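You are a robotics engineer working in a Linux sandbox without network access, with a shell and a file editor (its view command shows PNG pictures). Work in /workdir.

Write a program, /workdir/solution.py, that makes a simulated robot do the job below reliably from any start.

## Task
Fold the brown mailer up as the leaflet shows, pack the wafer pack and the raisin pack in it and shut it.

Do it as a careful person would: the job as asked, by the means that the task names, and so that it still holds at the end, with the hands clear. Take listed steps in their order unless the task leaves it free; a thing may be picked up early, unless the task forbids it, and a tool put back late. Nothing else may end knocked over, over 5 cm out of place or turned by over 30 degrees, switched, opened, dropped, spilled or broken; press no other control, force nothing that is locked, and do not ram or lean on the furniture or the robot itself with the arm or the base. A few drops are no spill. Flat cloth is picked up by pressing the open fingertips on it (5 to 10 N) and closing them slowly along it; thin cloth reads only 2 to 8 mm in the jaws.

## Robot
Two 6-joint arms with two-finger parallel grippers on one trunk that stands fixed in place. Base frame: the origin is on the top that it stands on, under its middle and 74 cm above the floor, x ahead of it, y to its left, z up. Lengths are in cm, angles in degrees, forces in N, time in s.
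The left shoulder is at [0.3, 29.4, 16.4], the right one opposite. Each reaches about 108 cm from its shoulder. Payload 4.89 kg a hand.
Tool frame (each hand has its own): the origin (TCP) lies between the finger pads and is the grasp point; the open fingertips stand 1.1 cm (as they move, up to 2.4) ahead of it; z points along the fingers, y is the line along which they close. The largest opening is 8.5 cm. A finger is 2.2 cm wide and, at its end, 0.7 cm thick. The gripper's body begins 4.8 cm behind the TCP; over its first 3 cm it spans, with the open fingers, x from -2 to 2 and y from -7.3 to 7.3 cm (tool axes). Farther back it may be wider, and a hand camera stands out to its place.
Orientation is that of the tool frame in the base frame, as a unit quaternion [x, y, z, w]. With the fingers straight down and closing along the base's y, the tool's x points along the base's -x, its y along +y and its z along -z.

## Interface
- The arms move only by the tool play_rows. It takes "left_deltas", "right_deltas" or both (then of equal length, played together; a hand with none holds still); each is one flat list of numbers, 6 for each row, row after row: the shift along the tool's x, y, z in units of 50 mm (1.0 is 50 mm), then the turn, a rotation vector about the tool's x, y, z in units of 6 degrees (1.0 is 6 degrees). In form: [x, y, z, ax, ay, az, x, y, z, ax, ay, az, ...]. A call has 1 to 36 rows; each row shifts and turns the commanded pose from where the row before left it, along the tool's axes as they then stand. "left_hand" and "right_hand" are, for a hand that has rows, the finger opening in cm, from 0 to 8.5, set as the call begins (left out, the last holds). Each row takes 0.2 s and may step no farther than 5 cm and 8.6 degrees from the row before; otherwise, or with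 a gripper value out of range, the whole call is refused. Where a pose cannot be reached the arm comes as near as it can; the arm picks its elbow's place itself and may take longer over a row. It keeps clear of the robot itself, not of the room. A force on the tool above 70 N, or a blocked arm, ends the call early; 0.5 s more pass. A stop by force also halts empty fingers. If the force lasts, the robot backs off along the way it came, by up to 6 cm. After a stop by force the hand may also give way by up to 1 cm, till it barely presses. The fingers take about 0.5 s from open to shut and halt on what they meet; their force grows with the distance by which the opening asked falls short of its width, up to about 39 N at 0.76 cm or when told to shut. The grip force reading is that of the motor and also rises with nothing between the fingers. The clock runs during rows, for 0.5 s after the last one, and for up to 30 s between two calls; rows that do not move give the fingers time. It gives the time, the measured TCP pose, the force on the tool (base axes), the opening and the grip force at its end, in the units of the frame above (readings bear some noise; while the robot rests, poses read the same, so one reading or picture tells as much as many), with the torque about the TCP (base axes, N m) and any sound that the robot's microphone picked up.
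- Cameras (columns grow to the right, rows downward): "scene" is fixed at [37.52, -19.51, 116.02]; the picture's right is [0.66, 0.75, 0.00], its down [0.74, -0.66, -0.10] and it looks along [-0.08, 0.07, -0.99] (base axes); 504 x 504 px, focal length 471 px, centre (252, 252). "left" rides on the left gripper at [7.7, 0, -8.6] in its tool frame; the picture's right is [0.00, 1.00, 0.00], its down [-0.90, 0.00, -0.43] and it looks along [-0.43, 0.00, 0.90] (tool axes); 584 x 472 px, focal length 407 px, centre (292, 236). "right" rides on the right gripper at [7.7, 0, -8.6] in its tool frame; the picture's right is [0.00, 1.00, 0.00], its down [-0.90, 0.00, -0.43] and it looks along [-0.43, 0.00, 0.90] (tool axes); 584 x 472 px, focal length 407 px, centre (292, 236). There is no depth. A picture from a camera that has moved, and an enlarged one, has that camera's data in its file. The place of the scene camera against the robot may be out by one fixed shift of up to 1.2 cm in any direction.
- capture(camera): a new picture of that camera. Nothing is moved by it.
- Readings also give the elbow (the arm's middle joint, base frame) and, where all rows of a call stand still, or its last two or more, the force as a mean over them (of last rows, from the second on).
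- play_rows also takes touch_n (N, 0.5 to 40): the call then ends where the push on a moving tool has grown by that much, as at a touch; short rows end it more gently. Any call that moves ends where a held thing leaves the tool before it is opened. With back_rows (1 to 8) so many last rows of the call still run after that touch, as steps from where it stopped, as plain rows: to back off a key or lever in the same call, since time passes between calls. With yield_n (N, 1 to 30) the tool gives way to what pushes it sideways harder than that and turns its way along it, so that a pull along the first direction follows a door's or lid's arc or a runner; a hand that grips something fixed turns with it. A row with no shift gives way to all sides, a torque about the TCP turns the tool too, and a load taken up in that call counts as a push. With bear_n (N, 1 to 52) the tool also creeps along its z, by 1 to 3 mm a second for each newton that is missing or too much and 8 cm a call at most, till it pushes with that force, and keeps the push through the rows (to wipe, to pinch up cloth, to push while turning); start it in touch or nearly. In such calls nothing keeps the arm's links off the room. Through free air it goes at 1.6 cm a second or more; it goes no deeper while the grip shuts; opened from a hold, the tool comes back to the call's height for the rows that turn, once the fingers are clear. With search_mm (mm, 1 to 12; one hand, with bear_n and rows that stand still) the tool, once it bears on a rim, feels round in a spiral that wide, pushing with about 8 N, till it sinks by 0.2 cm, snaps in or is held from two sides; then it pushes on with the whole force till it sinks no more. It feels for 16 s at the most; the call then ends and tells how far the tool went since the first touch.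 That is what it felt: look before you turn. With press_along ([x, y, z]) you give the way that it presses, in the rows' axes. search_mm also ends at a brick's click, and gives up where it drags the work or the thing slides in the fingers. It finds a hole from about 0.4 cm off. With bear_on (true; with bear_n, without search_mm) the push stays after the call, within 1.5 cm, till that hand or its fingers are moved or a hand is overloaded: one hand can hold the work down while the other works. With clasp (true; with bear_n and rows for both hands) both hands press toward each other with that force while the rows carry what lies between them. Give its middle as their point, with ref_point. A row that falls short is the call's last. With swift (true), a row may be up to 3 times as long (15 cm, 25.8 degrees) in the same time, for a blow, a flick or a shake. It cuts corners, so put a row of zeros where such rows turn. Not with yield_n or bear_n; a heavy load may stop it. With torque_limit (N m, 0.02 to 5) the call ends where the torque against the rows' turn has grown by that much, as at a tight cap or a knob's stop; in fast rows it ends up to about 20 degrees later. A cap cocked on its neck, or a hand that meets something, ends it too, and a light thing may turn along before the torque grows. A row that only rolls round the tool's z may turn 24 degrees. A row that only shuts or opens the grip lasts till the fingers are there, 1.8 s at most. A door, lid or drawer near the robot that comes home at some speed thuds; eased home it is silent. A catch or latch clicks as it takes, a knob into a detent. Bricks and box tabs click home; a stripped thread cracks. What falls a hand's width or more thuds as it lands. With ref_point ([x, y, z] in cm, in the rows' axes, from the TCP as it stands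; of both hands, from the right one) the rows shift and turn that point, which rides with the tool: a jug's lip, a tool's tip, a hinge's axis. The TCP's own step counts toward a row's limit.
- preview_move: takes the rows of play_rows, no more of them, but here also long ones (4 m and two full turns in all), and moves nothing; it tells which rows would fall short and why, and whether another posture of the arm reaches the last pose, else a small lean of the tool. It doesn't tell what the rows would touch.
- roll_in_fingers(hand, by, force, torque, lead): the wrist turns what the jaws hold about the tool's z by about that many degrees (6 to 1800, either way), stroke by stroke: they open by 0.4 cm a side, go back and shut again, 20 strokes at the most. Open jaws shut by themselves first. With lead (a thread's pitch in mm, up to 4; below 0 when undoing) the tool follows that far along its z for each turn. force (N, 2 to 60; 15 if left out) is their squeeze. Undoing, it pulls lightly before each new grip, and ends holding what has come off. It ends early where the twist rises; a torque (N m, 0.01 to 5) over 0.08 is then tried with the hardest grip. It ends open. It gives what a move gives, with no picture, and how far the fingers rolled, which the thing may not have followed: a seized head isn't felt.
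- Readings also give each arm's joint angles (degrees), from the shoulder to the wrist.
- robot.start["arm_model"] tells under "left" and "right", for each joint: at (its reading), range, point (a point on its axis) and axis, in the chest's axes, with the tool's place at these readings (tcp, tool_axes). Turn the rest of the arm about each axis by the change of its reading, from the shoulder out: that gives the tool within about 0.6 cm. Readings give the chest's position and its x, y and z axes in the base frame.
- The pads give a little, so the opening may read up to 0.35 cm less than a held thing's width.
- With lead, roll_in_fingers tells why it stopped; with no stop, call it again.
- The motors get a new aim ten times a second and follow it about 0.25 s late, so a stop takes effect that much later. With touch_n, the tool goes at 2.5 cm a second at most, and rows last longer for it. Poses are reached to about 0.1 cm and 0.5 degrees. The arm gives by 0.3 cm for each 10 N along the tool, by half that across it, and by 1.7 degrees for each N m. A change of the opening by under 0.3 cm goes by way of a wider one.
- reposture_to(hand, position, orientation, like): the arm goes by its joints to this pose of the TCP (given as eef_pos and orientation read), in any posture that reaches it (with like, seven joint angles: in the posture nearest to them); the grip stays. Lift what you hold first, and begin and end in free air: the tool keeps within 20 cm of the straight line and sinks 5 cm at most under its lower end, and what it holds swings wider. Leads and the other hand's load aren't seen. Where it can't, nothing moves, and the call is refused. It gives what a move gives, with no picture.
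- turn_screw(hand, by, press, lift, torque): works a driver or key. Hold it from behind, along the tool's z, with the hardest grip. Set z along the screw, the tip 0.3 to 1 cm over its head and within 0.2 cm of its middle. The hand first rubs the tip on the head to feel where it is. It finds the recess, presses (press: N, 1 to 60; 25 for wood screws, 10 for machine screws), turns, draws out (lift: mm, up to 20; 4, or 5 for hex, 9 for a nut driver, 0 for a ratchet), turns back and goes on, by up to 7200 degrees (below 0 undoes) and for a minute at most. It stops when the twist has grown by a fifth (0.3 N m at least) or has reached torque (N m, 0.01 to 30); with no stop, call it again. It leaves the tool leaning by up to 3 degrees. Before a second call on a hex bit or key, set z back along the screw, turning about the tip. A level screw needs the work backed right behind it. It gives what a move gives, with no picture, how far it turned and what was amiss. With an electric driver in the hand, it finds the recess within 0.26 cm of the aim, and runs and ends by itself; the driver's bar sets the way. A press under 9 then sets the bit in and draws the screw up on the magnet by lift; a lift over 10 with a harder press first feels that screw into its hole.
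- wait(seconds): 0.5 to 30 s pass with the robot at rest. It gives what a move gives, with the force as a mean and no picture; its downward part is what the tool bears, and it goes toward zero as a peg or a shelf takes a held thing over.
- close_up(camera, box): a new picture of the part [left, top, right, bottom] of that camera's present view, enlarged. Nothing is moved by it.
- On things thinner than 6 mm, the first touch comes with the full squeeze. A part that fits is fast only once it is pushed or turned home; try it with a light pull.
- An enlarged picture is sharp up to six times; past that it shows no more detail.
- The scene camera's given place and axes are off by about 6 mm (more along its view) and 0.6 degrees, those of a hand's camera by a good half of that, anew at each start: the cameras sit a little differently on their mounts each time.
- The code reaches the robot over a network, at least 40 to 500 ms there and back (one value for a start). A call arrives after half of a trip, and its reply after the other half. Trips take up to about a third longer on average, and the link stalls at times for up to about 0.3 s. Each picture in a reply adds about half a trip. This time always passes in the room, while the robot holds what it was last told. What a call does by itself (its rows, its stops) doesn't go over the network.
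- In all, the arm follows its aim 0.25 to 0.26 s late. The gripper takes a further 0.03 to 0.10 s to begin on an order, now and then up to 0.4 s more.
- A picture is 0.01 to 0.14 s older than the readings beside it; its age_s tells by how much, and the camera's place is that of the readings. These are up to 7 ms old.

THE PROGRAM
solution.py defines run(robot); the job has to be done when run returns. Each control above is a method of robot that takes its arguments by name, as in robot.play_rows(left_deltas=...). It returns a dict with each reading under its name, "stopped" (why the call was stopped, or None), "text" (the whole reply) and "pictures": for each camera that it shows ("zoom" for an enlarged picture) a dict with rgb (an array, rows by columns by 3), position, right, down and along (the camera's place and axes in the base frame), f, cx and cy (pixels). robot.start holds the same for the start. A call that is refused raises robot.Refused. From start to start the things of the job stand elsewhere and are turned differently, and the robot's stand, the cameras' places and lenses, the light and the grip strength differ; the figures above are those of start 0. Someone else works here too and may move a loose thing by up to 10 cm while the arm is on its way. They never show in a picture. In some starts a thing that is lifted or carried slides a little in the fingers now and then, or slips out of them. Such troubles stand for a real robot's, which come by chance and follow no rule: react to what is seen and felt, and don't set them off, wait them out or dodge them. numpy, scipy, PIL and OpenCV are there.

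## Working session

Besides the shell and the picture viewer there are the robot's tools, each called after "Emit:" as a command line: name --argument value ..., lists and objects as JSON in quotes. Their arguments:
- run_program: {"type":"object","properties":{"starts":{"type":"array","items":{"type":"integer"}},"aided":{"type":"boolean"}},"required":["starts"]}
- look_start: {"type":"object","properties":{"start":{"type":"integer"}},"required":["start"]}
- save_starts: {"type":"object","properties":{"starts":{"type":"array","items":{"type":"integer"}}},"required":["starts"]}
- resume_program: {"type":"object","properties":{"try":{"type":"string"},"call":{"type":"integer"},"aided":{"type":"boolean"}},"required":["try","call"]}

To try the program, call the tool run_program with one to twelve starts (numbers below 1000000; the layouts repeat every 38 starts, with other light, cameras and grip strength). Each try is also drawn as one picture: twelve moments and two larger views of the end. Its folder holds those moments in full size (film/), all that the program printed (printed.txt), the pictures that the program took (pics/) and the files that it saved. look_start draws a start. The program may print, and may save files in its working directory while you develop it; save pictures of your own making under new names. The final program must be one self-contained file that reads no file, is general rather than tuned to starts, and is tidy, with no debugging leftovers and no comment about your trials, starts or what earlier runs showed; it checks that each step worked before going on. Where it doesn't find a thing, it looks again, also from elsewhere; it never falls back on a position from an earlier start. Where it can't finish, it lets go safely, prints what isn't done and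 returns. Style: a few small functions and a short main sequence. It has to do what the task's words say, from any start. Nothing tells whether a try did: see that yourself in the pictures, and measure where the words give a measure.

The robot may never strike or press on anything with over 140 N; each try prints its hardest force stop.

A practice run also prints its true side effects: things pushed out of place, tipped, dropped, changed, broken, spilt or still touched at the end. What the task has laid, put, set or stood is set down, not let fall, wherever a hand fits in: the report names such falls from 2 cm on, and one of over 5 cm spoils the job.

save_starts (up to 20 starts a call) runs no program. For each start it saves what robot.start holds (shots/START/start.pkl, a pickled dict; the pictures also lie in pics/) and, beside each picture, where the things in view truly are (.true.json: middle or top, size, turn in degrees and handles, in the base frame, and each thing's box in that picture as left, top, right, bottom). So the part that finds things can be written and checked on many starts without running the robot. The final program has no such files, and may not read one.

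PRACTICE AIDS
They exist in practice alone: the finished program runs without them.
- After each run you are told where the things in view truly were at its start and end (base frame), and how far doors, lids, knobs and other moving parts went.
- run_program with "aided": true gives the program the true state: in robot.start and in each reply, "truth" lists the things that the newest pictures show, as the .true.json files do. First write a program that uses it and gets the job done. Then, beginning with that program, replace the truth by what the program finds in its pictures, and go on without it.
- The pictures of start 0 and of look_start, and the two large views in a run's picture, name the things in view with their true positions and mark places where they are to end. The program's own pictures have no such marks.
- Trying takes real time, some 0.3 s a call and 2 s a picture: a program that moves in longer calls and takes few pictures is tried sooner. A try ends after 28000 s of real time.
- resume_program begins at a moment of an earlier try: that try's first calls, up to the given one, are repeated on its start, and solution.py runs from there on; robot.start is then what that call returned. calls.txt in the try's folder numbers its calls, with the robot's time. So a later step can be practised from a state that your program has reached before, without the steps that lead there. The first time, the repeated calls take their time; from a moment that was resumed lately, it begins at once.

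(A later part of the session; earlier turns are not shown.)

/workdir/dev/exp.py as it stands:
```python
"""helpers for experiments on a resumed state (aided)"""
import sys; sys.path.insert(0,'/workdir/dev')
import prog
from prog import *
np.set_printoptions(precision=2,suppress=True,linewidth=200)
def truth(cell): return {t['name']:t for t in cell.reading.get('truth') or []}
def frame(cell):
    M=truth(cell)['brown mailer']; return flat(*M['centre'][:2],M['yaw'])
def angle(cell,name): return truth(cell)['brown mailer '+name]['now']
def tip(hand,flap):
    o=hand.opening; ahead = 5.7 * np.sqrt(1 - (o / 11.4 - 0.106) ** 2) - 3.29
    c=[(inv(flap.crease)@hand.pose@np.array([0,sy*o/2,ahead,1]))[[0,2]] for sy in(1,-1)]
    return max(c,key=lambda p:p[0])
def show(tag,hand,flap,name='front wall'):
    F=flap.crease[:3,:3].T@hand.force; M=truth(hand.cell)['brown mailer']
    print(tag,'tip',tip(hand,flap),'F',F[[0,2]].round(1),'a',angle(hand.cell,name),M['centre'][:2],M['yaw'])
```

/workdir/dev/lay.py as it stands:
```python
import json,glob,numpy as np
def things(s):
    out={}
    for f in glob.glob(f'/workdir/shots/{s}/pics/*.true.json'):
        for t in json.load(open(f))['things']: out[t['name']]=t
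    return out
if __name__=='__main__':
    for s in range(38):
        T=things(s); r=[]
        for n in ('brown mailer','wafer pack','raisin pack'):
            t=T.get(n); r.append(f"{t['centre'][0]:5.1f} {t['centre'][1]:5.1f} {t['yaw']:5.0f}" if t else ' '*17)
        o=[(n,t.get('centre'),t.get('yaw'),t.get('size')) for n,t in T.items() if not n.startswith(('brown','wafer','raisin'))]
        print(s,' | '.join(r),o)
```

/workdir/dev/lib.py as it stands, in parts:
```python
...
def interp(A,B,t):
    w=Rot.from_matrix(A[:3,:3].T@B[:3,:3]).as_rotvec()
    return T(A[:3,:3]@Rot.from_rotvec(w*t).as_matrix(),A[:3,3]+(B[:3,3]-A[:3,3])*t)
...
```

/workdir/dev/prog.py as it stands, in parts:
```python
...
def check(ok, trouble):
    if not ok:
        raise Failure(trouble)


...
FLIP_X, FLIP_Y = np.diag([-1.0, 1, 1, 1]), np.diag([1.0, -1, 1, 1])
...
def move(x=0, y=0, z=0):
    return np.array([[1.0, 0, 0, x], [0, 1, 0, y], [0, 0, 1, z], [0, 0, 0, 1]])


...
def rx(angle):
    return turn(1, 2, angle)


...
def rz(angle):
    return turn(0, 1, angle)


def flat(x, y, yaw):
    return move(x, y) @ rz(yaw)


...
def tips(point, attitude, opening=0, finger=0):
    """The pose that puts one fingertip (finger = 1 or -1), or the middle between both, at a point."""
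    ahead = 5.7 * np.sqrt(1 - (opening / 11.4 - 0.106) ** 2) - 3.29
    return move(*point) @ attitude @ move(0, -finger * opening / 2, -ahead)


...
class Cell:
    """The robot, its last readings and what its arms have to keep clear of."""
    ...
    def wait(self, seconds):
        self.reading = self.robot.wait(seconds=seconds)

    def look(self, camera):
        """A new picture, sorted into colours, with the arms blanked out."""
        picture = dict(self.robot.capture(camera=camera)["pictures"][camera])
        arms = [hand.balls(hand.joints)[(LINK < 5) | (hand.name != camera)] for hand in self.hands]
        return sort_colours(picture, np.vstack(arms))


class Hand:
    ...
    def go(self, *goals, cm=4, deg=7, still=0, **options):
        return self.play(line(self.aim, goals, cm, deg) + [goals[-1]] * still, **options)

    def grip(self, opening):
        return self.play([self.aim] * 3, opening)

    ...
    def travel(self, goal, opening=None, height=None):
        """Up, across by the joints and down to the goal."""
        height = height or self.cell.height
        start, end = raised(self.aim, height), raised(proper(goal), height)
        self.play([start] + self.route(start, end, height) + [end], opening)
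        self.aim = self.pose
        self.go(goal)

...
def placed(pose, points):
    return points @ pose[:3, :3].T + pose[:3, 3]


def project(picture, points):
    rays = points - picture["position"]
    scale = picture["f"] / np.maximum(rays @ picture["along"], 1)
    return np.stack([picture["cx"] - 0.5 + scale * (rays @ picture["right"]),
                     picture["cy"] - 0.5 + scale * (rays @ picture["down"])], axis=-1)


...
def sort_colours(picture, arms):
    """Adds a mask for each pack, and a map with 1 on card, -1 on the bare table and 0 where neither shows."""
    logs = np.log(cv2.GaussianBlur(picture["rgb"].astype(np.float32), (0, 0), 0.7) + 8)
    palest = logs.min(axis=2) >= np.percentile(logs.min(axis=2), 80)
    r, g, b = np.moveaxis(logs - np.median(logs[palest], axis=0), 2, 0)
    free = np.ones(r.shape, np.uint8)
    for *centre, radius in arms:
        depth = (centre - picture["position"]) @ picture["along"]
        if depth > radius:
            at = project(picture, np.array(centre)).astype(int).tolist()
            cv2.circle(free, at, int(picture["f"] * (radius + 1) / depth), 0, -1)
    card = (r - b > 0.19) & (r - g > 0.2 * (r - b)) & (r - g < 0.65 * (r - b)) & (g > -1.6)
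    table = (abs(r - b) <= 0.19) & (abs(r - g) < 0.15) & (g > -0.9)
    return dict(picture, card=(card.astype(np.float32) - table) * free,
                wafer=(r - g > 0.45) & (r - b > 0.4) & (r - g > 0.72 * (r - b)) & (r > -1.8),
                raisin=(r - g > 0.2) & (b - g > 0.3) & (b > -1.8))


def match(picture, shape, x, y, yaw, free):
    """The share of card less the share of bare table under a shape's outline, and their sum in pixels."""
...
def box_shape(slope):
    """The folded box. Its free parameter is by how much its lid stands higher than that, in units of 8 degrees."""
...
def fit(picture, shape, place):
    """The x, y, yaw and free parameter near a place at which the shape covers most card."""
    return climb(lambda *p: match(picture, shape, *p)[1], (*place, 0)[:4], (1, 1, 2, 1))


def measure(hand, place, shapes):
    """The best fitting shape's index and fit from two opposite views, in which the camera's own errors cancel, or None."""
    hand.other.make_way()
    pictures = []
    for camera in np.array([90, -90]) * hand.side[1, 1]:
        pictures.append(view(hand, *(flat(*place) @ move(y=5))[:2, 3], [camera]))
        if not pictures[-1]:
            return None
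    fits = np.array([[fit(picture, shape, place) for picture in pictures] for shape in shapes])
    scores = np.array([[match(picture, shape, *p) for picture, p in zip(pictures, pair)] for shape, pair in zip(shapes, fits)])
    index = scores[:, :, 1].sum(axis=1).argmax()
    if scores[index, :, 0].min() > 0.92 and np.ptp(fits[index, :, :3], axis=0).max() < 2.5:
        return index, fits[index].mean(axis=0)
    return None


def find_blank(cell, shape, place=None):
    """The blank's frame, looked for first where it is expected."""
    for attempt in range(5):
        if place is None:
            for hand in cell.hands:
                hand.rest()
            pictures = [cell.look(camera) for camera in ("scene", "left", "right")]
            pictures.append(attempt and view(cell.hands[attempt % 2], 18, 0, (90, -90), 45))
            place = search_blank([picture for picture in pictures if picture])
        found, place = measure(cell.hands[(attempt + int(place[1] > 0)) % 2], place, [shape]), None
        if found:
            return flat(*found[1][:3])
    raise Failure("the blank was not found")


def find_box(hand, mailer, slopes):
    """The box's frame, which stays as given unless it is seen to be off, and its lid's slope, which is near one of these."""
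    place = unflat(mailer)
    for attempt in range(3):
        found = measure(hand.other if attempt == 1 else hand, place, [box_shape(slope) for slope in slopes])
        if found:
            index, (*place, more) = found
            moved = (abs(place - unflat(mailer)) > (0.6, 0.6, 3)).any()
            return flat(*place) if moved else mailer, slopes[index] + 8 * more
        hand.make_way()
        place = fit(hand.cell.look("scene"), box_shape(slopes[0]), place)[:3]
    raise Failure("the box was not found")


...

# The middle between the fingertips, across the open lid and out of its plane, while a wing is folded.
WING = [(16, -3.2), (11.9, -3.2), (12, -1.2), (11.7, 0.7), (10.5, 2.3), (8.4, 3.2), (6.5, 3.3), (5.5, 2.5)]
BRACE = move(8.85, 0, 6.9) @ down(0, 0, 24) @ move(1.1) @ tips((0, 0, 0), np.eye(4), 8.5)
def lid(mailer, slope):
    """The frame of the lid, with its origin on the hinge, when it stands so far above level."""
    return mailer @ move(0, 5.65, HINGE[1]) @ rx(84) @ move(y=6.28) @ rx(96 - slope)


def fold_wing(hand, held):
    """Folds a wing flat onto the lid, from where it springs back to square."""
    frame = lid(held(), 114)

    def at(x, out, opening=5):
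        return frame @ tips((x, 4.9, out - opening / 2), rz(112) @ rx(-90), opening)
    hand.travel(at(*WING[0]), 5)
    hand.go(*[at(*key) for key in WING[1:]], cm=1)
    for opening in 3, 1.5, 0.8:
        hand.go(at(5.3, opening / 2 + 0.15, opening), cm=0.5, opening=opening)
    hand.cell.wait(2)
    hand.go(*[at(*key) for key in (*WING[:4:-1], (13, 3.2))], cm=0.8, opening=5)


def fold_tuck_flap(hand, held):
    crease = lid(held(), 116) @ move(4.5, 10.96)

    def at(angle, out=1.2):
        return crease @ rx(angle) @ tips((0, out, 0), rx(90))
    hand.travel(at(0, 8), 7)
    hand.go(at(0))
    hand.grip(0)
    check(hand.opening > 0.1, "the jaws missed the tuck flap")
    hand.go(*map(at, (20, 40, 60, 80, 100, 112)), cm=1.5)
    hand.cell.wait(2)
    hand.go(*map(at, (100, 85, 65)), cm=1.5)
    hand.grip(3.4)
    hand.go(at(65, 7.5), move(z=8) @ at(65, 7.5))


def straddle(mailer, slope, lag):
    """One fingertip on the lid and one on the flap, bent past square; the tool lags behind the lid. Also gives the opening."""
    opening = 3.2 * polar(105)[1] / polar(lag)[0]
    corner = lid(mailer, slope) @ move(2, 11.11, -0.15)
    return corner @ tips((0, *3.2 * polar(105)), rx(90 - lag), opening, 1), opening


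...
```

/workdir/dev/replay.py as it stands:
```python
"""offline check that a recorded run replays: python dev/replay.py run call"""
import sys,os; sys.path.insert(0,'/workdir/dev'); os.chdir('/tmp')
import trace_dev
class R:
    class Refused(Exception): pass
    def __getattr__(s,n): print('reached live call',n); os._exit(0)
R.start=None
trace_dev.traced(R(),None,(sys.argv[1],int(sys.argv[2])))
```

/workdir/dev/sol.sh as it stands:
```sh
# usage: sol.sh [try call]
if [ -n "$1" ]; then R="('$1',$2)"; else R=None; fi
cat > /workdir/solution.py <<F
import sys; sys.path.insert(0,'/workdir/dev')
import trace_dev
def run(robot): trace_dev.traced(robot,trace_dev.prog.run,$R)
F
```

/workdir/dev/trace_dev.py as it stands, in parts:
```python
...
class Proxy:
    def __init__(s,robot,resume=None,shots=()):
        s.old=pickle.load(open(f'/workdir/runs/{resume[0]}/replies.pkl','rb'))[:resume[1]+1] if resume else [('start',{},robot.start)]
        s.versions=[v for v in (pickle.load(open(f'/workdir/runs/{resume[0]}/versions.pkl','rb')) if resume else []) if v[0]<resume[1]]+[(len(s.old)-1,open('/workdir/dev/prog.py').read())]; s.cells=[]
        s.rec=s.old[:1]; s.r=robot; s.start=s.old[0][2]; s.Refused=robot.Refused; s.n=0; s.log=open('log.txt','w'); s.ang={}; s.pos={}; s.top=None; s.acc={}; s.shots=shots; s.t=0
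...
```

View /workdir/runs/083_start71/film.png

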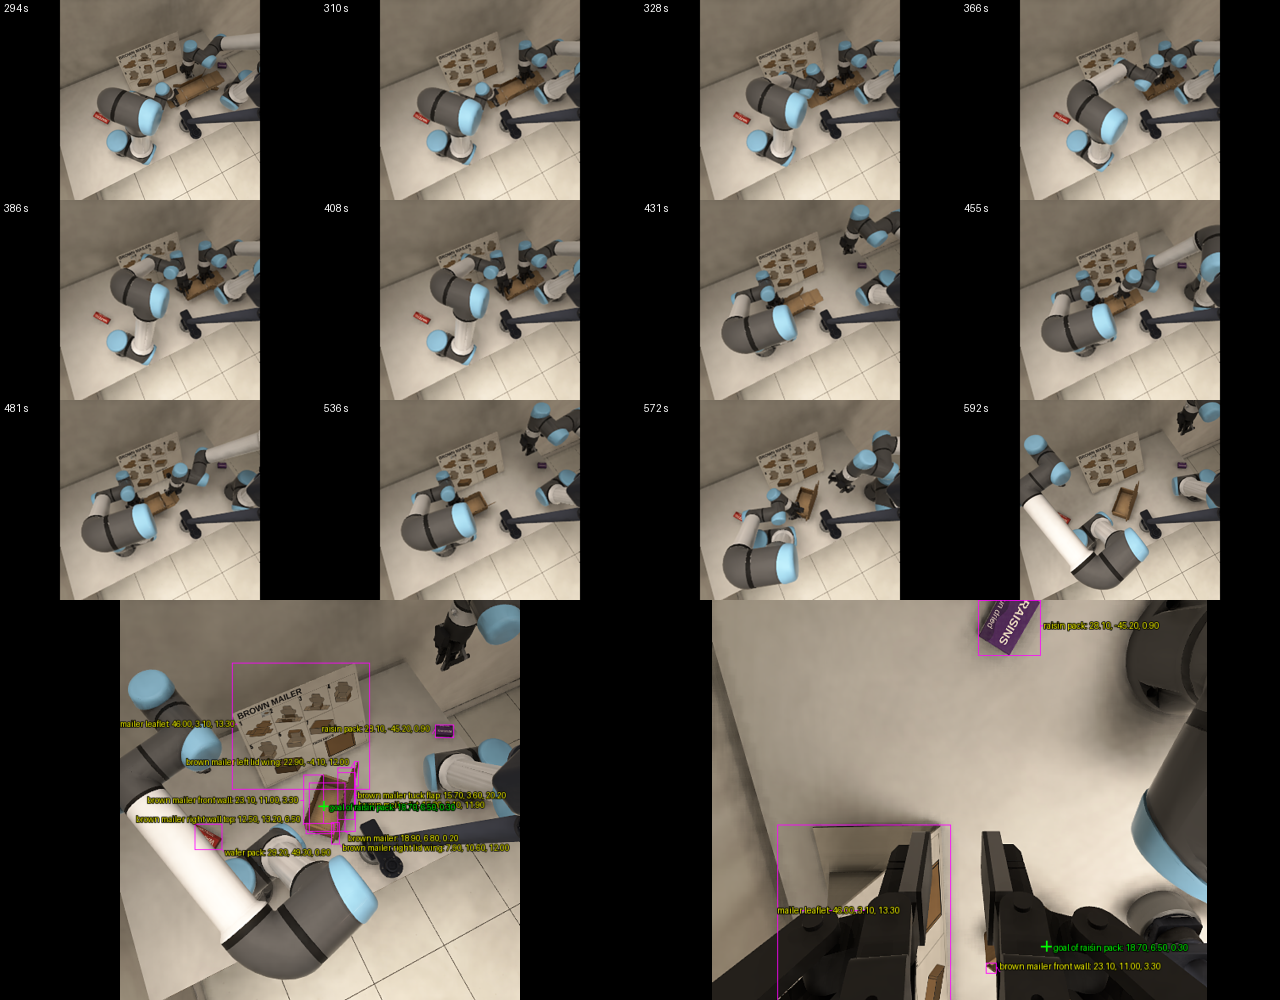

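```bash
cd /workdir && cat > solution.py <<'E'
import sys; sys.path.insert(0,'/workdir/dev')
from exp import *
def run(robot):
    cell=Cell(robot); L,R=cell.hands
    M=flat(18.9,6.8,135)@FLIP_X; frame=lid(M,114)
    def at(x,out,y=4.9,opening=5): return frame@tips((x,y,out-opening/2),rz(112)@rx(-90),opening)
    def p(tag):
        T=truth(cell); print(tag,[T.get('brown mailer '+n,{}).get('now') for n in('back wall','lid','left lid wing')],R.force)
    R.go(at(12.6,-3.2,4.4)); p('s')
    for out in (0,1,1.5,2,2.5,3,3.5,4,4.5,5,5.5):
        R.go(at(12.6-max(0,out-3)*0.4,out,4.4),cm=0.5); p(out)
    for x,out in ((11,5.8),(10,5.8),(9,5.5),(8,5),(7,4.3),(6,3.3),(5.5,2.5)):
        R.go(at(x,out,4.4),cm=0.5); p((x,out))
E
```

```text
(no output)
```

Emit:
resume_program --try "runs/083_start71" --call 265 --aided true

```text
start 71: the program ran to its end; ended at 571 s after 19 calls; force stops 0; side effects: mailer left dust is still touched; mailer right side is still touched; mailer right inner is still touched; picture: runs/084_start71/film.png
truly, at the start (base frame, cm): brown mailer middle [0.9, 17.6, 0.2], turned -107.0 degrees; wafer pack middle [29.2, 49.3, 0.9], turned 37.0 degrees; brown mailer inside top [1.3, 17.5, 0.3], turned -107.0 degrees; raisin pack middle [7.9, -20.4, 0.9], turned 50.0 degrees; mailer leaflet middle [46.0, 3.1, 13.3], turned -89.0 degrees; brown mailer tuck flap middle [25.5, 10.2, 0.2], turned to -0.0 degrees (shut 90.0, open 0.0)
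truly, at the end (base frame, cm): brown mailer middle [19.1, 6.7, 0.2], turned 135.0 degrees; wafer pack middle [29.2, 49.3, 0.9], turned 37.0 degrees; brown mailer inside top [18.8, 6.4, 0.4], turned 135.0 degrees; raisin pack middle [28.1, -45.2, 0.9], turned 60.0 degrees; brown mailer right inner wall middle [12.9, 12.8, 3.4], turned to 96.2 degrees (shut 90.0, open 0.0); brown mailer right outer wall middle [12.5, 13.3, 3.3], turned to 89.8 degrees (shut 90.0, open 0.0); brown mailer right front ear middle [15.1, 15.5, 3.4], turned to 89.5 degrees (shut 90.0, open 0.0); brown mailer left lid wing middle [18.6, -2.5, 12.1], turned to 150.1 degrees (shut 90.0, open 0.0); brown mailer right wall top middle [12.7, 13.1, 6.5], turned to 84.3 degrees (shut 90.0, open 0.0); brown mailer lid middle [13.5, 1.2, 11.5], turned to -26.5 degrees (shut 90.0, open 0.0); brown mailer left back ear middle [23.3, -1.9, 3.3], turned to 89.5 degrees (shut 90.0, open 0.0); brown mailer left wall top middle [25.4, 0.3, 6.6], turned to 87.6 degrees (shut 90.0, open 0.0); brown mailer front wall middle [23.3, 10.9, 3.3], turned to 84.7 degrees (shut 90.0, open 0.0); brown mailer back wall middle [15.1, 2.7, 3.4], turned to 91.2 degrees (shut 90.0, open 0.0); brown mailer tuck flap middle [10.9, -1.2, 19.0], turned to 0.7 degrees (shut 90.0, open 0.0); brown mailer left inner wall middle [25.2, 0.6, 3.5], turned to 91.8 degrees (shut 90.0, open 0.0)
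truly, parts that move: brown mailer tuck flap turns from 90 (shut) to 0 (open) degrees: -0 at the start, -0 to 0.7 on the way, 0.7 at the end; brown mailer right inner wall turns from 90 (shut) to 0 (open) degrees: 97.5 at the start, 96.2 to 97.5 on the way, 96.2 at the end; brown mailer right outer wall turns from 90 (shut) to 0 (open) degrees: 90 at the start, 89.7 to 90.3 on the way, 89.8 at the end; brown mailer right wall top turns from 90 (shut) to 0 (open) degrees: 82.9 at the start, 82.9 to 84.3 on the way, 84.3 at the end; brown mailer right back ear turns from 90 (shut) to 0 (open) degrees: 89.6 at the start, 89.5 to 89.8 on the way, 89.5 at the end; brown mailer left front ear turns from 90 (shut) to 0 (open) degrees: 88.2 at the start, 88.1 to 90.1 on the way, 89.5 at the end; brown mailer left back ear turns from 90 (shut) to 0 (open) degrees: 88.6 at the start, 88.6 to 90.2 on the way, 89.5 at the end; brown mailer left lid wing turns from 90 (shut) to 0 (open) degrees: 0.1 at the start, 0.1 to 150.1 on the way, 150.1 at the end
s [91.2, -18.8, 0.1] [ 0.4 -0.1  0.2]
0 [91.2, -18.8, 1.6] [0.2 0.5 0. ]
1 [91.2, -16.5, 7.9] [ 0.4 -1.1  0.7]
1.5 [91.2, -14.5, 9.9] [-0.3 -0.6 -0.9]
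2 [91.2, -12.3, 12.7] [-0.4 -1.6 -0.6]
2.5 [91.2, -10.8, 15.1] [-0.5 -1.2 -0.7]
3 [91.2, -10.5, 18.8] [-1.7 -1.3 -1.5]
3.5 [91.2, -10.5, 24.2] [-0.5 -2.3 -1.7]
4 [91.2, -10.9, 30.6] [-0.6 -1.8 -0.7]
4.5 [91.2, None, 35.1] [-1.3 -1.7 -1. ]
5 [91.2, None, 39.9] [ 0.5 -2.  -0.1]
5.5 [91.2, None, 43.9] [ 0.7 -1.6 -1.5]
(11, 5.8) [91.2, None, 53.5] [ 0.6 -2.5 -0.8]
(10, 5.8) [91.2, -14.0, 69.7] [ 1.6 -1.1  0.5]
(9, 5.5) [91.2, -16.8, 84.5] [ 1.1 -1.5  0.6]
(8, 5) [91.2, -19.5, 100.4] [ 1.1 -0.8  2. ]
(7, 4.3) [91.2, -22.0, 118.2] [ 1.7 -0.8  0.4]
(6, 3.3) [91.2, -24.5, 136.4] [ 1.9 -1.   1.1]
(5.5, 2.5) [91.2, -26.5, 150.1] [-0.1  0.4  0.7]
```

```bash
cd /workdir && python - <<'E'
s=open('dev/prog.py').read()
s=s.replace("""# The middle between the fingertips, across the open lid and out of its plane, while a wing is folded.
WING = [(16, -3.2), (11.9, -3.2), (12, -1.2), (11.7, 0.7), (10.5, 2.3), (8.4, 3.2), (6.5, 3.3), (5.5, 2.5)]""","""# The front fingertip, across the open lid and out of its plane, while a wing is folded.
WING = [(16, -3.2), (12.5, -3.2), (12.4, 2.3), (11.5, 4), (10.2, 4.6), (8.5, 4.6), (7, 4), (5.5, 2.5)]""")
s=s.replace("tips((x, 4.9, out - opening / 2), rz(112)","tips((x, 4.5, out - opening / 2), rz(112)")
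s=s.replace("(*WING[:4:-1], (13, 3.2))","(*WING[:4:-1], (13, 4))")
s=s.replace("crease = lid(held(), 116) @ move(4.5, 10.96)","crease = lid(held(), 112) @ move(4.5, 10.96)")
s=s.replace("hand.travel(at(0, 8), 7)","hand.travel(at(0, 8), 8.5)")
open('dev/prog.py','w').write(s)
E
(python dev/mock.py 33 & python dev/mock.py 5; wait); python -u dev/replay.py 083_start71 263; bash dev/sol.sh 083_start71 263
```

```text
5 ok x-27..69 712s 280 calls cpu 11 DRAGl(-1,5)@3/54 wP:r15 rP:l30 wB:r15 rB:l8 | raise_back_wall>overbend:l:other=-2.0
33 ok x-29..52 759s 286 calls cpu 12 DRAGl(-5,15)@0/90 rP:r15 DRAGl(-1,6)@3/72 wB:l30 rB:r8 | drag_blank>make_way>travel:r:other=-1.7 raise_back_wall>overbend:r:other=-2.0 hold>travel:r:lid=-1.8 hold>press:r:lid=-1.8 fold_ears:l:post=-0.9 take_over>rest>travel:r:lid=-1.8 slide_box:l:lid=-2.0 slide_box>press:l:lid=-1.3 fold_tuck_flap:r:leaf=-0.8
[260-263] 545s slide_box M(18.9,6.8,0.2,135)
reached live call play_rows
```

Emit:
resume_program --try "runs/083_start71" --call 263 --aided true

```text
start 71: the program ran to its end; ended at 817 s after 136 calls; force stops 0; side effects: none; picture: runs/085_start71/film.png
truly, at the start (base frame, cm): brown mailer middle [0.9, 17.6, 0.2], turned -107.0 degrees; wafer pack middle [29.2, 49.3, 0.9], turned 37.0 degrees; brown mailer inside top [1.3, 17.5, 0.3], turned -107.0 degrees; raisin pack middle [7.9, -20.4, 0.9], turned 50.0 degrees; mailer leaflet middle [46.0, 3.1, 13.3], turned -89.0 degrees; brown mailer tuck flap middle [25.5, 10.2, 0.2], turned to -0.0 degrees (shut 90.0, open 0.0)
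truly, at the end (base frame, cm): brown mailer middle [21.7, -4.3, 0.2], turned 113.0 degrees; wafer pack middle [19.1, -5.3, 1.2], turned -65.0 degrees; brown mailer inside top [21.3, -4.5, 0.3], turned 113.0 degrees; raisin pack middle [22.8, -3.7, 1.2], turned 115.0 degrees; brown mailer left lid wing middle [18.7, -14.3, 12.4], turned to 96.2 degrees (shut 90.0, open 0.0); brown mailer left wall top middle [25.2, -12.6, 6.5], turned to 87.1 degrees (shut 90.0, open 0.0); brown mailer tuck flap middle [12.8, -8.2, 18.4], turned to 62.5 degrees (shut 90.0, open 0.0); brown mailer left outer wall middle [25.4, -12.9, 3.3], turned to 89.5 degrees (shut 90.0, open 0.0); brown mailer left back ear middle [22.1, -13.9, 3.3], turned to 89.5 degrees (shut 90.0, open 0.0); brown mailer left front ear middle [28.4, -11.2, 3.4], turned to 89.5 degrees (shut 90.0, open 0.0); brown mailer left inner wall middle [25.1, -12.3, 3.4], turned to 92.2 degrees (shut 90.0, open 0.0); brown mailer lid middle [13.7, -7.8, 11.3], turned to -24.0 degrees (shut 90.0, open 0.0); mailer leaflet middle [46.8, 3.2, 13.3], turned -90.0 degrees
truly, parts that move: brown mailer tuck flap turns from 90 (shut) to 0 (open) degrees: -0 at the start, -0 to 113.5 on the way, 62.5 at the end; brown mailer right inner wall turns from 90 (shut) to 0 (open) degrees: 97.5 at the start, 94.3 to 97.5 on the way, 94.5 at the end; brown mailer right outer wall turns from 90 (shut) to 0 (open) degrees: 90 at the start, 89.5 to 90.3 on the way, 89.5 at the end; brown mailer right wall top turns from 90 (shut) to 0 (open) degrees: 82.9 at the start, 82.9 to 86.1 on the way, 84.8 at the end; brown mailer right back ear turns from 90 (shut) to 0 (open) degrees: 89.6 at the start, 89.5 to 89.8 on the way, 89.5 at the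 end; brown mailer left front ear turns from 90 (shut) to 0 (open) degrees: 88.2 at the start, 88.1 to 90.1 on the way, 89.5 at the end; brown mailer left back ear turns from 90 (shut) to 0 (open) degrees: 88.6 at the start, 88.6 to 90.2 on the way, 89.5 at the end; brown mailer left lid wing turns from 90 (shut) to 0 (open) degrees: 0.1 at the start, 0.1 to 172 on the way, 96.2 at the end
[260-263] 545s slide_box M(18.9,6.8,0.2,135)
[264-271] 571s fold_wing lfe=90 M(19.1,6.7,0.2,135 tilt1) llw=99 rwt=84 lid=-29 bw=91
[272-281] 596s fold_tuck_flap lid=-24 tf=63 bw=89
[282-289] 611s take_over M(18.8,6.8,0.2,135) riw=94 rwt=86
[290-292] 619s slide_box M(19.0,-6.8,0.2,45)
[293-300] 640s fold_wing rlw=98 lid=-26 M(19.0,-6.6,0.2,45)
[301-302] 646s make_way lid=-24
[303-304] 652s slide_box M(21.3,-4.1,0.3,115 tilt1)
[305-306] 654s back_off
[307-308] 659s pack_box>make_way Leaf(46.8,3.2,13.3,-90)
[309-325] 689s pack_box>put_in W(21.9,-4.0,1.2,-65) M(21.7,-4.3,0.2,113) llw=97 bw=86 lwt=87
[326-330] 698s pack_box>push_back W(19.3,-5.3,1.2,-64)
[331-362] 749s pack_box>put_in R(22.8,-3.7,1.3,115) W(19.1,-5.3,1.2,-65)
[363-364] 754s pack_box>make_way
FAILED at call 391 Failure('the box was not found') @ shut:1108>g:66>find_box:532
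[365-391] 808s shut>find_box
Not done: shutting it (the box was not found)
[392-399] 817s let_go
```

```bash
cd /workdir && sed -n '/^264 /,$p' runs/085_start71/log.txt | cut -c1-170; ls runs/085_start71/pics
```

```text
264 fold_wing>travel   r:21.9,-15.4,28.9 F-1,-0,-0 o5.0 | lfe=90 
265 fold_wing>travel   r:21.9,-15.3,9.1 F-0,0,-0 o5.0 | M(19.1,6.7,0.2,135 tilt1) 
266 fold_wing   r:18.2,-4.2,11.3 F1,-1,0 o5.06 | llw=150 rwt=84 lid=-26 
267 fold_wing   r:18.3,-4.2,11.4 F0,-1,1 o3.04 | llw=157 lid=-31 
268 fold_wing   r:18.3,-4.3,11.5 F2,1,-0 o1.55 | llw=164 lid=-33 
269 fold_wing   r:18.4,-4.2,11.5 F2,2,2 o0.89 | llw=172 lid=-29 bw=91 
270 fold_wing wait   | 
271 fold_wing   r:24.4,-8.6,12.0 F0,0,0 o5.0 | llw=99 
272 fold_tuck_flap>travel   r:13.2,-7.8,29.1 F-0,0,0 o8.47 | lid=-24 
273 fold_tuck_flap>travel   r:12.2,-6.3,29.0 F-0,0,1 o8.47 | 
274 fold_tuck_flap>travel   r:12.1,-6.4,26.2 F-1,-0,1 o8.47 | 
275 fold_tuck_flap   r:14.0,-4.6,20.1 F0,-0,-0 o8.47 | 
276 fold_tuck_flap>grip   r:13.9,-4.6,20.2 F1,0,0 o0.29 | tf=2 
277 fold_tuck_flap   r:17.5,-1.0,16.7 F1,2,-3 o0.29 | tf=114 bw=89 
278 fold_tuck_flap wait   | 
279 fold_tuck_flap   r:16.7,-1.9,19.4 F0,-2,4 o0.3 | tf=68 
280 fold_tuck_flap>grip   r:16.6,-1.9,19.4 F0,0,0 o3.38 | tf=63 
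281 fold_tuck_flap   r:19.6,1.2,31.9 F0,0,-0 o3.38 | 
282 take_over>travel   r:28.7,3.6,14.1 F-0,0,-0 o4.01 | 
283 take_over>travel   r:28.5,3.7,10.2 F-1,0,-0 o4.01 | 
284 take_over   r:26.0,1.3,4.4 F0,-0,-0 o4.01 | 
285 take_over>grip   r:26.1,1.1,4.4 F4,-5,0 o0.97 | 
286 back_off>grip   l:13.5,14.1,3.0 F2,1,10 o3.0 | M(18.8,6.8,0.2,135) riw=94 rwt=86 
287 take_over>back_off   l:15.7,16.6,8.1 F-0,-0,0 o3.0 | 
288 rest>travel   l:29.7,24.8,28.3 F0,0,-0 o3.0 | 
289 rest>travel   l:29.9,25.1,28.0 F0,1,0 o3.0 | 
290 slide_box   r:13.4,-13.9,4.3 F-1,-0,0 o0.97 | M(19.0,-6.8,0.2,45) 
291 slide_box>press   r:13.4,-13.9,4.2 F-1,-1,19 o0.97 | 
292 slide_box>press   r:13.4,-13.9,4.2 F-2,-2,23 o0.97 | 
293 fold_wing>travel   l:22.1,15.4,29.0 F0,0,-1 o4.97 | 
294 fold_wing>travel   l:21.9,15.3,8.9 F-0,0,1 o4.97 | 
295 fold_wing   l:18.3,4.1,11.4 F1,1,1 o5.03 | rlw=146 
296 fold_wing   l:18.4,4.2,11.5 F1,-1,1 o3.03 | rlw=153 lid=-29 
297 fold_wing   l:18.4,4.2,11.5 F0,-1,1 o1.6 | rlw=161 
298 fold_wing   l:18.5,4.2,11.5 F1,-2,1 o0.78 | M(19.0,-6.6,0.2,45) rlw=172 lid=-26 
299 fold_wing wait   | 
300 fold_wing   l:24.4,8.6,11.9 F-0,-0,0 o4.96 | rlw=98 
301 make_way>travel   l:33.9,35.9,36.1 F0,0,0 o4.96 | lid=-24 
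302 make_way>travel   l:34.1,36.0,36.0 F-0,0,0 o4.96 | 
303 slide_box   r:13.3,-13.9,4.0 F2,1,2 o0.97 | M(18.8,-6.7,0.2,45) 
304 slide_box   r:26.1,-11.7,4.2 F0,0,0 o0.97 | M(21.3,-4.1,0.3,115 tilt1) 
305 back_off>grip   r:26.1,-11.7,4.4 F-0,0,0 o3.0 | 
306 back_off   r:29.4,-10.2,10.5 F1,-0,0 o3.0 | 
307 make_way>travel   r:33.9,-36.0,36.0 F0,0,0 o3.0 | Leaf(46.8,3.2,13.3,-90) 
308 make_way>travel   r:34.1,-36.0,36.0 F0,-0,-0 o3.0 | 
309 move_pack>find_pack capture scene  | 
    = spot_pack 26.25,45.28,16.90 False
310 view>travel   l:26.3,38.3,33.1 F0,-0,-0 o8.52 | 
311 view>travel   l:26.3,38.3,33.0 F-0,0,1 o8.52 | 
312 find_pack>view capture left  | 
    = spot_pack 29.17,49.70,36.90 True
313 pick>travel   l:34.3,53.9,14.0 F-1,0,0 o8.52 | 
314 pick>travel   l:34.4,53.5,12.6 F-1,-0,0 o8.52 | 
315 move_pack>pick capture left  | 
    = spot_pack 29.23,49.24,37.15 True
316 move_pack>pick   l:31.3,50.7,5.5 F0,0,0 o8.52 | 
317 move_pack>pick   l:30.2,49.8,2.9 F-1,0,0 o8.52 | 
318 pick>grip   l:30.2,49.8,3.0 F-0,0,-0 o3.92 | W(29.3,49.1,0.9,37) 
319 deliver>carry   l:21.9,-5.1,11.6 F-0,0,-0 o3.92 | W(21.4,-4.0,9.6,-65) 
320 deliver>carry   l:22.0,-5.1,4.0 F-1,0,-0 o3.92 | M(21.2,-4.3,0.2,114) W(21.5,-3.9,2.0,-65) llw=97 
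321 deliver>carry   l:22.0,-5.2,3.3 F-1,-0,0 o3.92 | W(21.5,-4.0,1.2,-65) !! touch 5
322 move_pack>deliver   l:22.0,-5.1,3.4 F0,0,-1 o3.92 | 
323 deliver>grip   l:22.0,-5.1,3.4 F1,-0,1 o4.79 | M(21.7,-4.3,0.2,113) W(21.9,-4.0,1.2,-65) bw=86 lwt=87 
324 move_pack>deliver   l:25.4,-3.4,12.1 F-1,0,-0 o4.79 | 
325 deliver>look_into capture left  | 
    = spot_pack 22.05,-4.25,115.50 True
    = look_into -0.46,-0.39 
326 push_back>travel   l:24.8,-2.6,14.2 F-0,-1,-1 o0.01 | 
327 push_back>travel   l:24.5,-2.5,11.3 F1,-1,0 o0.01 | 
328 pack_box>push_back   l:24.5,-2.6,3.2 F-0,-0,-0 o0.01 | 
329 pack_box>push_back   l:23.5,-3.0,4.2 F0,-1,0 o0.01 | W(19.3,-5.3,1.2,-64) 
330 pack_box>push_back   l:24.6,-2.6,12.2 F1,-0,1 o0.01 | 
331 move_pack>find_pack capture scene  | 
    = spot_pack 25.60,-46.70,58.33 True
332 make_way>travel   l:33.9,36.0,35.8 F0,0,-0 o0.01 | 
333 make_way>travel   l:34.0,36.0,36.0 F0,-0,1 o0.01 | 
334 pick>travel   r:29.3,-41.3,14.0 F0,-0,-0 o8.51 | 
335 pick>travel   r:29.0,-41.0,12.4 F-1,-0,0 o8.51 | 
336 move_pack>pick capture right  | 
    = spot_pack 28.11,-45.55,60.35 True
337 move_pack>pick   r:29.4,-43.1,5.7 F0,-1,0 o8.51 | 
338 move_pack>pick   r:28.6,-44.6,3.0 F0,-0,-0 o8.51 | 
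339 pick>grip   r:28.6,-44.5,3.0 F0,-0,0 o4.2 | 
340 lay>carry   r:27.5,-25.9,6.0 F-0,0,-0 o4.2 | R(27.0,-26.5,3.9,58) 
341 lay>carry   r:27.4,-25.9,4.0 F-0,-0,1 o4.2 | R(26.9,-26.6,1.9,58) 
342 lay>carry   r:27.5,-25.8,3.0 F1,0,0 o4.2 | R(27.1,-26.5,0.9,58) !! touch 6
343 back_off>grip   r:27.5,-25.9,3.0 F-0,0,0 o8.5 | 
344 lay>back_off   r:29.2,-22.8,9.1 F-0,-1,-0 o8.5 | 
345 make_way>travel   r:34.1,-35.9,36.0 F-0,-0,-0 o8.5 | 
346 make_way>travel   r:33.9,-36.0,36.0 F-0,0,-0 o8.5 | 
347 move_pack>find_pack capture scene  | 
    = spot_pack 24.80,-27.90,56.98 True
348 make_way>travel   r:29.9,-17.9,58.0 F1,0,-0 o8.5 | 
349 make_way>travel   r:30.0,-18.0,58.1 F-0,-0,-0 o8.5 | 
350 pick>travel   l:24.8,-27.6,14.1 F-0,0,-0 o8.51 | 
351 pick>travel   l:24.9,-28.0,13.2 F0,-0,1 o8.51 | 
352 move_pack>pick capture left  | 
    = spot_pack 27.36,-26.55,58.66 True
353 move_pack>pick   l:27.3,-26.8,5.0 F-0,0,0 o8.51 | 
354 move_pack>pick   l:27.4,-26.8,2.0 F1,-1,1 o8.51 | 
355 pick>grip   l:27.4,-26.8,2.0 F0,-0,0 o6.19 | 
356 deliver>carry   l:23.9,-3.0,10.6 F0,0,-0 o6.19 | R(23.6,-3.2,9.5,115) 
357 deliver>carry   l:24.1,-3.3,3.0 F0,-0,-0 o6.19 | R(23.8,-3.5,1.9,115) 
358 deliver>carry   l:24.1,-3.1,2.4 F-0,0,0 o6.19 | R(23.7,-3.3,1.2,115) !! touch 6
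359 move_pack>deliver   l:23.2,-3.5,2.4 F0,0,0 o6.19 | W(19.1,-5.3,1.2,-65) R(22.8,-3.7,1.3,115) 
360 deliver>grip   l:23.2,-3.5,2.4 F0,-1,-0 o6.93 | 
361 move_pack>deliver   l:25.3,-2.5,12.0 F-0,-1,0 o7.0 | 
362 deliver>look_into capture left  | 
    = spot_pack 23.12,-3.62,114.82 True
    = look_into -0.34,-1.63 
363 make_way>travel   l:34.1,35.9,35.8 F0,0,0 o7.0 | 
364 make_way>travel   l:34.0,35.9,36.0 F-0,1,1 o7.0 | 
365 view>travel   r:16.9,-13.2,33.0 F-0,-0,0 o8.5 | 
366 view>travel   r:16.9,-13.0,33.0 F0,1,0 o8.5 | 
367 measure>view capture right  | 
368 view>travel   r:17.2,0.9,32.9 F-0,-0,1 o8.5 | 
369 view>travel   r:16.9,0.9,33.1 F-0,0,1 o8.5 | 
370 measure>view capture right  | 
    = fit 21.66,-4.45,113.52,0.25 
    = fit 21.25,-4.21,113.74,-0.06 
371 make_way>travel   r:33.9,-36.0,36.2 F-0,-0,0 o8.5 | 
372 make_way>travel   r:34.1,-36.0,35.9 F-1,1,0 o8.5 | 
373 shut>find_box capture scene  | 
    = fit 18.96,-5.94,111.96,0.12 
374 view>travel   l:14.5,-1.0,32.9 F0,0,-1 o8.54 | 
375 view>travel   l:14.3,-0.8,33.0 F0,0,-0 o8.54 | 
376 measure>view capture left  | 
377 view>travel   l:14.3,-14.7,33.1 F-0,-0,0 o8.54 | 
378 view>travel   l:14.3,-14.8,33.1 F0,-1,-0 o8.54 | 
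379 measure>view capture left  | 
    = fit 22.05,-4.54,113.28,0.55 
    = fit 21.57,-4.03,113.84,0.46 
380 shut>find_box capture scene  | 
    = fit 18.96,-5.88,112.46,0.06 
381 make_way>travel   l:34.0,35.9,35.6 F0,0,-1 o8.54 | 
382 make_way>travel   l:34.0,36.0,36.1 F-0,-0,1 o8.54 | 
383 view>travel   r:14.3,-15.0,32.7 F-1,0,-1 o8.5 | 
384 view>travel   r:14.3,-14.8,33.0 F0,-0,0 o8.5 | 
385 measure>view capture right  | 
386 view>travel   r:14.3,-0.7,33.0 F-0,0,-1 o8.5 | 
387 view>travel   r:14.3,-0.8,33.0 F1,-1,1 o8.5 | 
388 measure>view capture right  | 
    = fit 21.42,-4.88,113.68,0.06 
    = fit 21.17,-4.24,113.68,0.00 
389 make_way>travel   r:34.1,-36.0,35.9 F-0,1,0 o8.5 | 
390 make_way>travel   r:34.1,-36.0,36.0 F-0,-0,-0 o8.5 | 
391 shut>find_box capture scene  | 
    = fit 18.96,-5.88,112.88,0.00 
392 back_off>grip   l:34.0,36.0,36.1 F-0,-0,-0 o8.54 | 
393 let_go>back_off   l:34.0,36.0,41.1 F0,1,-1 o8.54 | 
394 make_way>travel   l:34.1,36.1,36.1 F0,-0,1 o8.54 | 
395 make_way>travel   l:34.0,36.0,36.0 F0,0,1 o8.54 | 
396 back_off>grip   r:34.1,-36.0,36.0 F-1,0,-0 o8.5 | 
397 let_go>back_off   r:34.0,-36.0,41.0 F-1,0,1 o8.5 | 
398 make_way>travel   r:33.9,-36.0,36.1 F-1,0,0 o8.5 | 
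399 make_way>travel   r:34.0,-36.0,36.0 F1,0,-0 o8.5 | 
359_scene.json
359_scene.png
362_left.json
362_left.png
365_left.json
365_left.png
375_left.json
375_left.png
382_scene.json
382_scene.png
387_right.json
387_right.png
398_scene.json
398_scene.png
403_left.json
403_left.png
413_left.json
413_left.png
418_right.json
418_right.png
422_right.json
422_right.png
425_scene.json
425_scene.png
428_left.json
428_left.png
431_left.json
431_left.png
432_scene.json
432_scene.png
437_right.json
437_right.png
440_right.json
440_right.png
443_scene.json
443_scene.png
```

View /workdir/runs/085_start71/film.png

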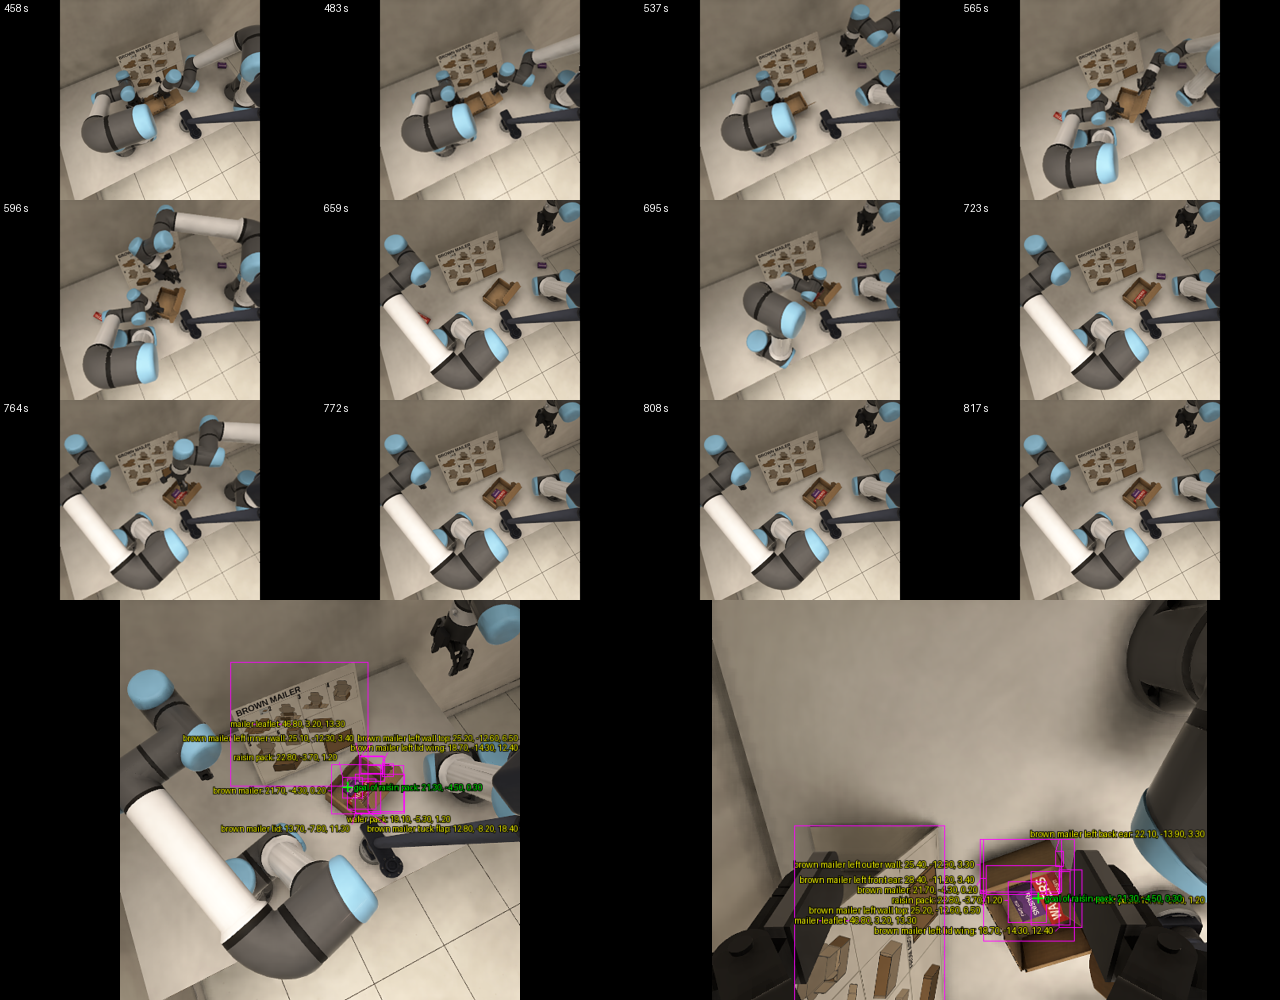

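```bash
cd /workdir && cat > /tmp/fb.py <<'E'
import sys,pickle; sys.path.insert(0,'/workdir/dev')
from prog import *
rec=pickle.load(open('/workdir/runs/085_start71/replies.pkl','rb'))
class R:
    start=rec[0][2]
    def capture(s,camera): return s.r
r=R(); cell=Cell(r); out=[]
for n in (367,370,376,379):
    r.r=rec[n][2]; cell.reading=rec[n-1][2]; cam=rec[n][1]['camera']; p=cell.look(cam)
    sh=box_shape(114); f=fit(p,sh,(21.5,-4,115)); print(f,match(p,sh,*f))
    im=p['rgb'].copy(); v=im.copy(); v[p['card']>0]=(200,120,0); v[p['card']<0]=(255,255,255); v[p['card']==0]=(0,0,80)
    for panel in sh(f[3]): cv2.polylines(v,[project(p,placed(flat(*f[:3]),panel)).astype(np.int32)],True,(0,255,0))
    out.append(np.vstack([im,v]))
cv2.imwrite('/tmp/fb.png',cv2.resize(np.hstack(out)[:,:,::-1],None,fx=0.7,fy=0.7))
E
python /tmp/fb.py
```

```text
[ 21.66  -4.45 113.52   0.25] (np.float32(0.85616255), np.float32(28821.0))
[ 2.1250e+01 -4.2100e+00  1.1374e+02 -6.0000e-02] (np.float32(0.85603225), np.float32(34796.0))
[ 22.05  -4.51 113.7    0.55] (np.float32(0.9174633), np.float32(38772.0))
[ 21.56  -4.   113.8    0.46] (np.float32(0.9201817), np.float32(28360.0))
```

View /tmp/fb.png

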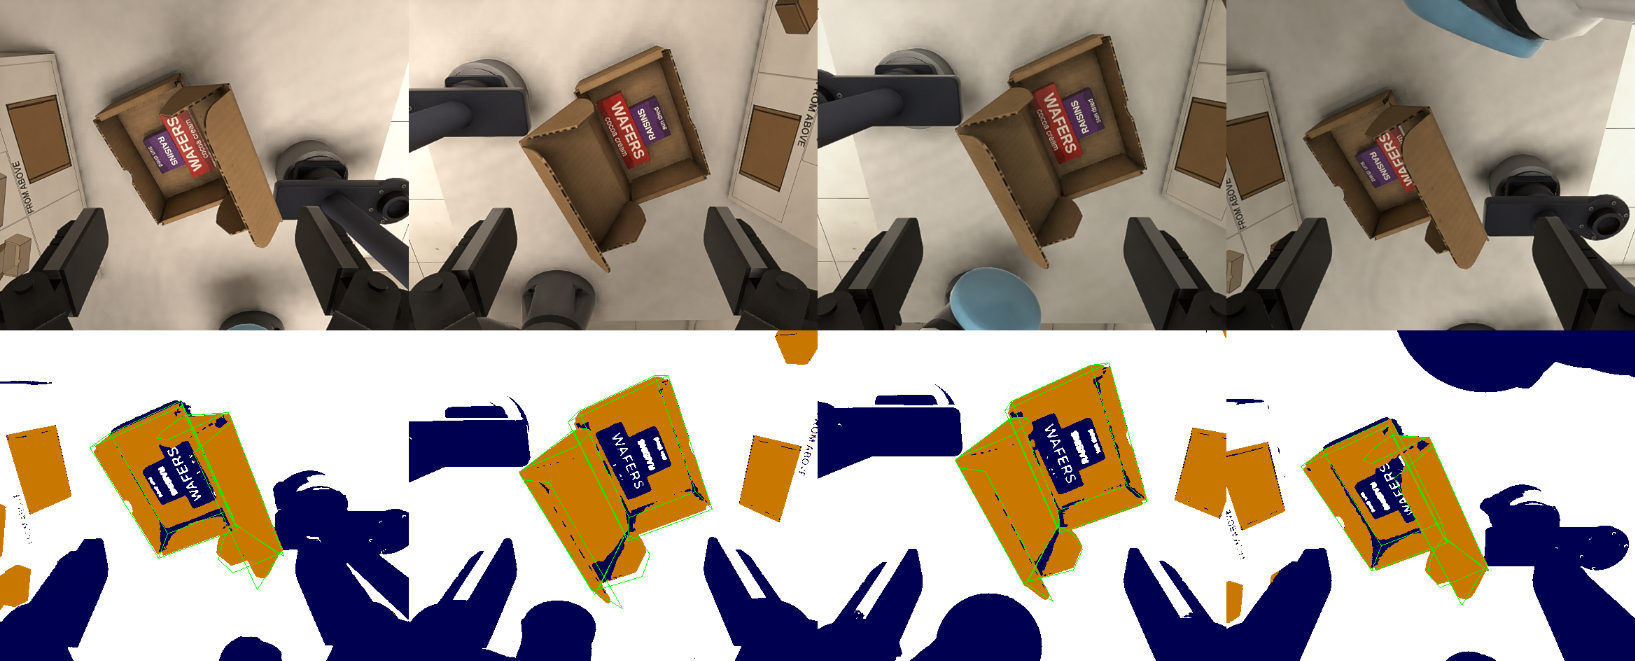

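```bash
cd /workdir && python - <<'E'
s=open('dev/prog.py').read()
s=s.replace("""    return dict(picture, card=(card.astype(np.float32) - table) * free,
                wafer=(r - g > 0.45) & (r - b > 0.4) & (r - g > 0.72 * (r - b)) & (r > -1.8),
                raisin=(r - g > 0.2) & (b - g > 0.3) & (b > -1.8))
""","""    wafer = (r - g > 0.45) & (r - b > 0.4) & (r - g > 0.72 * (r - b)) & (r > -1.8)
    raisin = (r - g > 0.2) & (b - g > 0.3) & (b > -1.8)
    free[cv2.morphologyEx((wafer | raisin).astype(np.uint8), cv2.MORPH_CLOSE, np.ones((15, 15))) > 0] = 0
    return dict(picture, card=(card.astype(np.float32) - table) * free, wafer=wafer, raisin=raisin)
""")
s=s.replace("def measure(hand, place, shapes):","def measure(hand, place, shapes, least_share):")
s=s.replace("scores[index, :, 0].min() > 0.92","scores[index, :, 0].min() > least_share")
s=s.replace("% 2], place, [shape]), None","% 2], place, [shape], 0.92), None")
s=s.replace("[box_shape(slope) for slope in slopes])","[box_shape(slope) for slope in slopes], 0.8)")
old=s[s.index("def fold_tuck_flap("):s.index("def straddle(")]
new='''def fold_tuck_flap(hand, held):
    """Pinches the flap from above and bends it past square, with the lid tipped back to keep the wrist high."""
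    mailer = held()

    def at(angle, out=1.2):
        return lid(mailer, np.interp(angle, (65, 112), (112, 122))) @ move(4.5, 10.96) @ rx(angle) @ tips((0, out, 0), rx(90))
    hand.travel(at(0, 8), 8.5)
    hand.go(at(0))
    hand.grip(0)
    check(hand.opening > 0.1, "the jaws missed the tuck flap")
    hand.go(*map(at, (20, 40, 60, 80, 100, 112)), cm=1.5)
    hand.cell.wait(2)
    hand.go(*map(at, (100, 85, 65)), cm=1.5)
    hand.grip(3.4)
    hand.go(at(65, 7.5), move(z=8) @ at(65, 7.5))


'''
s=s.replace(old,new)
open('dev/prog.py','w').write(s)
E
python /tmp/fb.py; (python dev/mock.py 33 & python dev/mock.py 37; wait)
```

```text
[ 21.66  -4.45 113.52   0.25] (np.float32(0.90891296), np.float32(29716.0))
[ 2.1250e+01 -4.2100e+00  1.1374e+02 -6.0000e-02] (np.float32(0.9008877), np.float32(35722.0))
[ 22.05  -4.51 113.7    0.55] (np.float32(0.96343887), np.float32(39738.0))
[ 21.56  -4.   113.8    0.46] (np.float32(0.9608805), np.float32(28984.0))
37 ok x-29..52 769s 299 calls cpu 14 DRAGr(-5,15)@0/90 wP:l15 rP:r42 DRAGr(-1,6)@3/72 wB:l15 rB:r8 | drag_blank>make_way>travel:l:other=-1.9 raise_back_wall>overbend:r:other=-2.0 hold>travel:r:lid=-1.8 hold>press:r:lid=-1.8 fold_ears:l:post=-0.9 take_over>rest>travel:r:lid=-1.8 slide_box:l:lid=-2.0 slide_box>press:l:lid=-1.3 shut>swing_lid>travel:l:wall=-0.6 measure>make_way>travel:l:wall=-0.6
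33 ok x-29..52 759s 286 calls cpu 16 DRAGl(-5,15)@0/90 rP:r15 DRAGl(-1,6)@3/72 wB:l30 rB:r8 | drag_blank>make_way>travel:r:other=-1.7 raise_back_wall>overbend:r:other=-2.0 hold>travel:r:lid=-1.8 hold>press:r:lid=-1.8 fold_ears:l:post=-0.9 take_over>rest>travel:r:lid=-1.8 slide_box:l:lid=-2.0 slide_box>press:l:lid=-1.3
```

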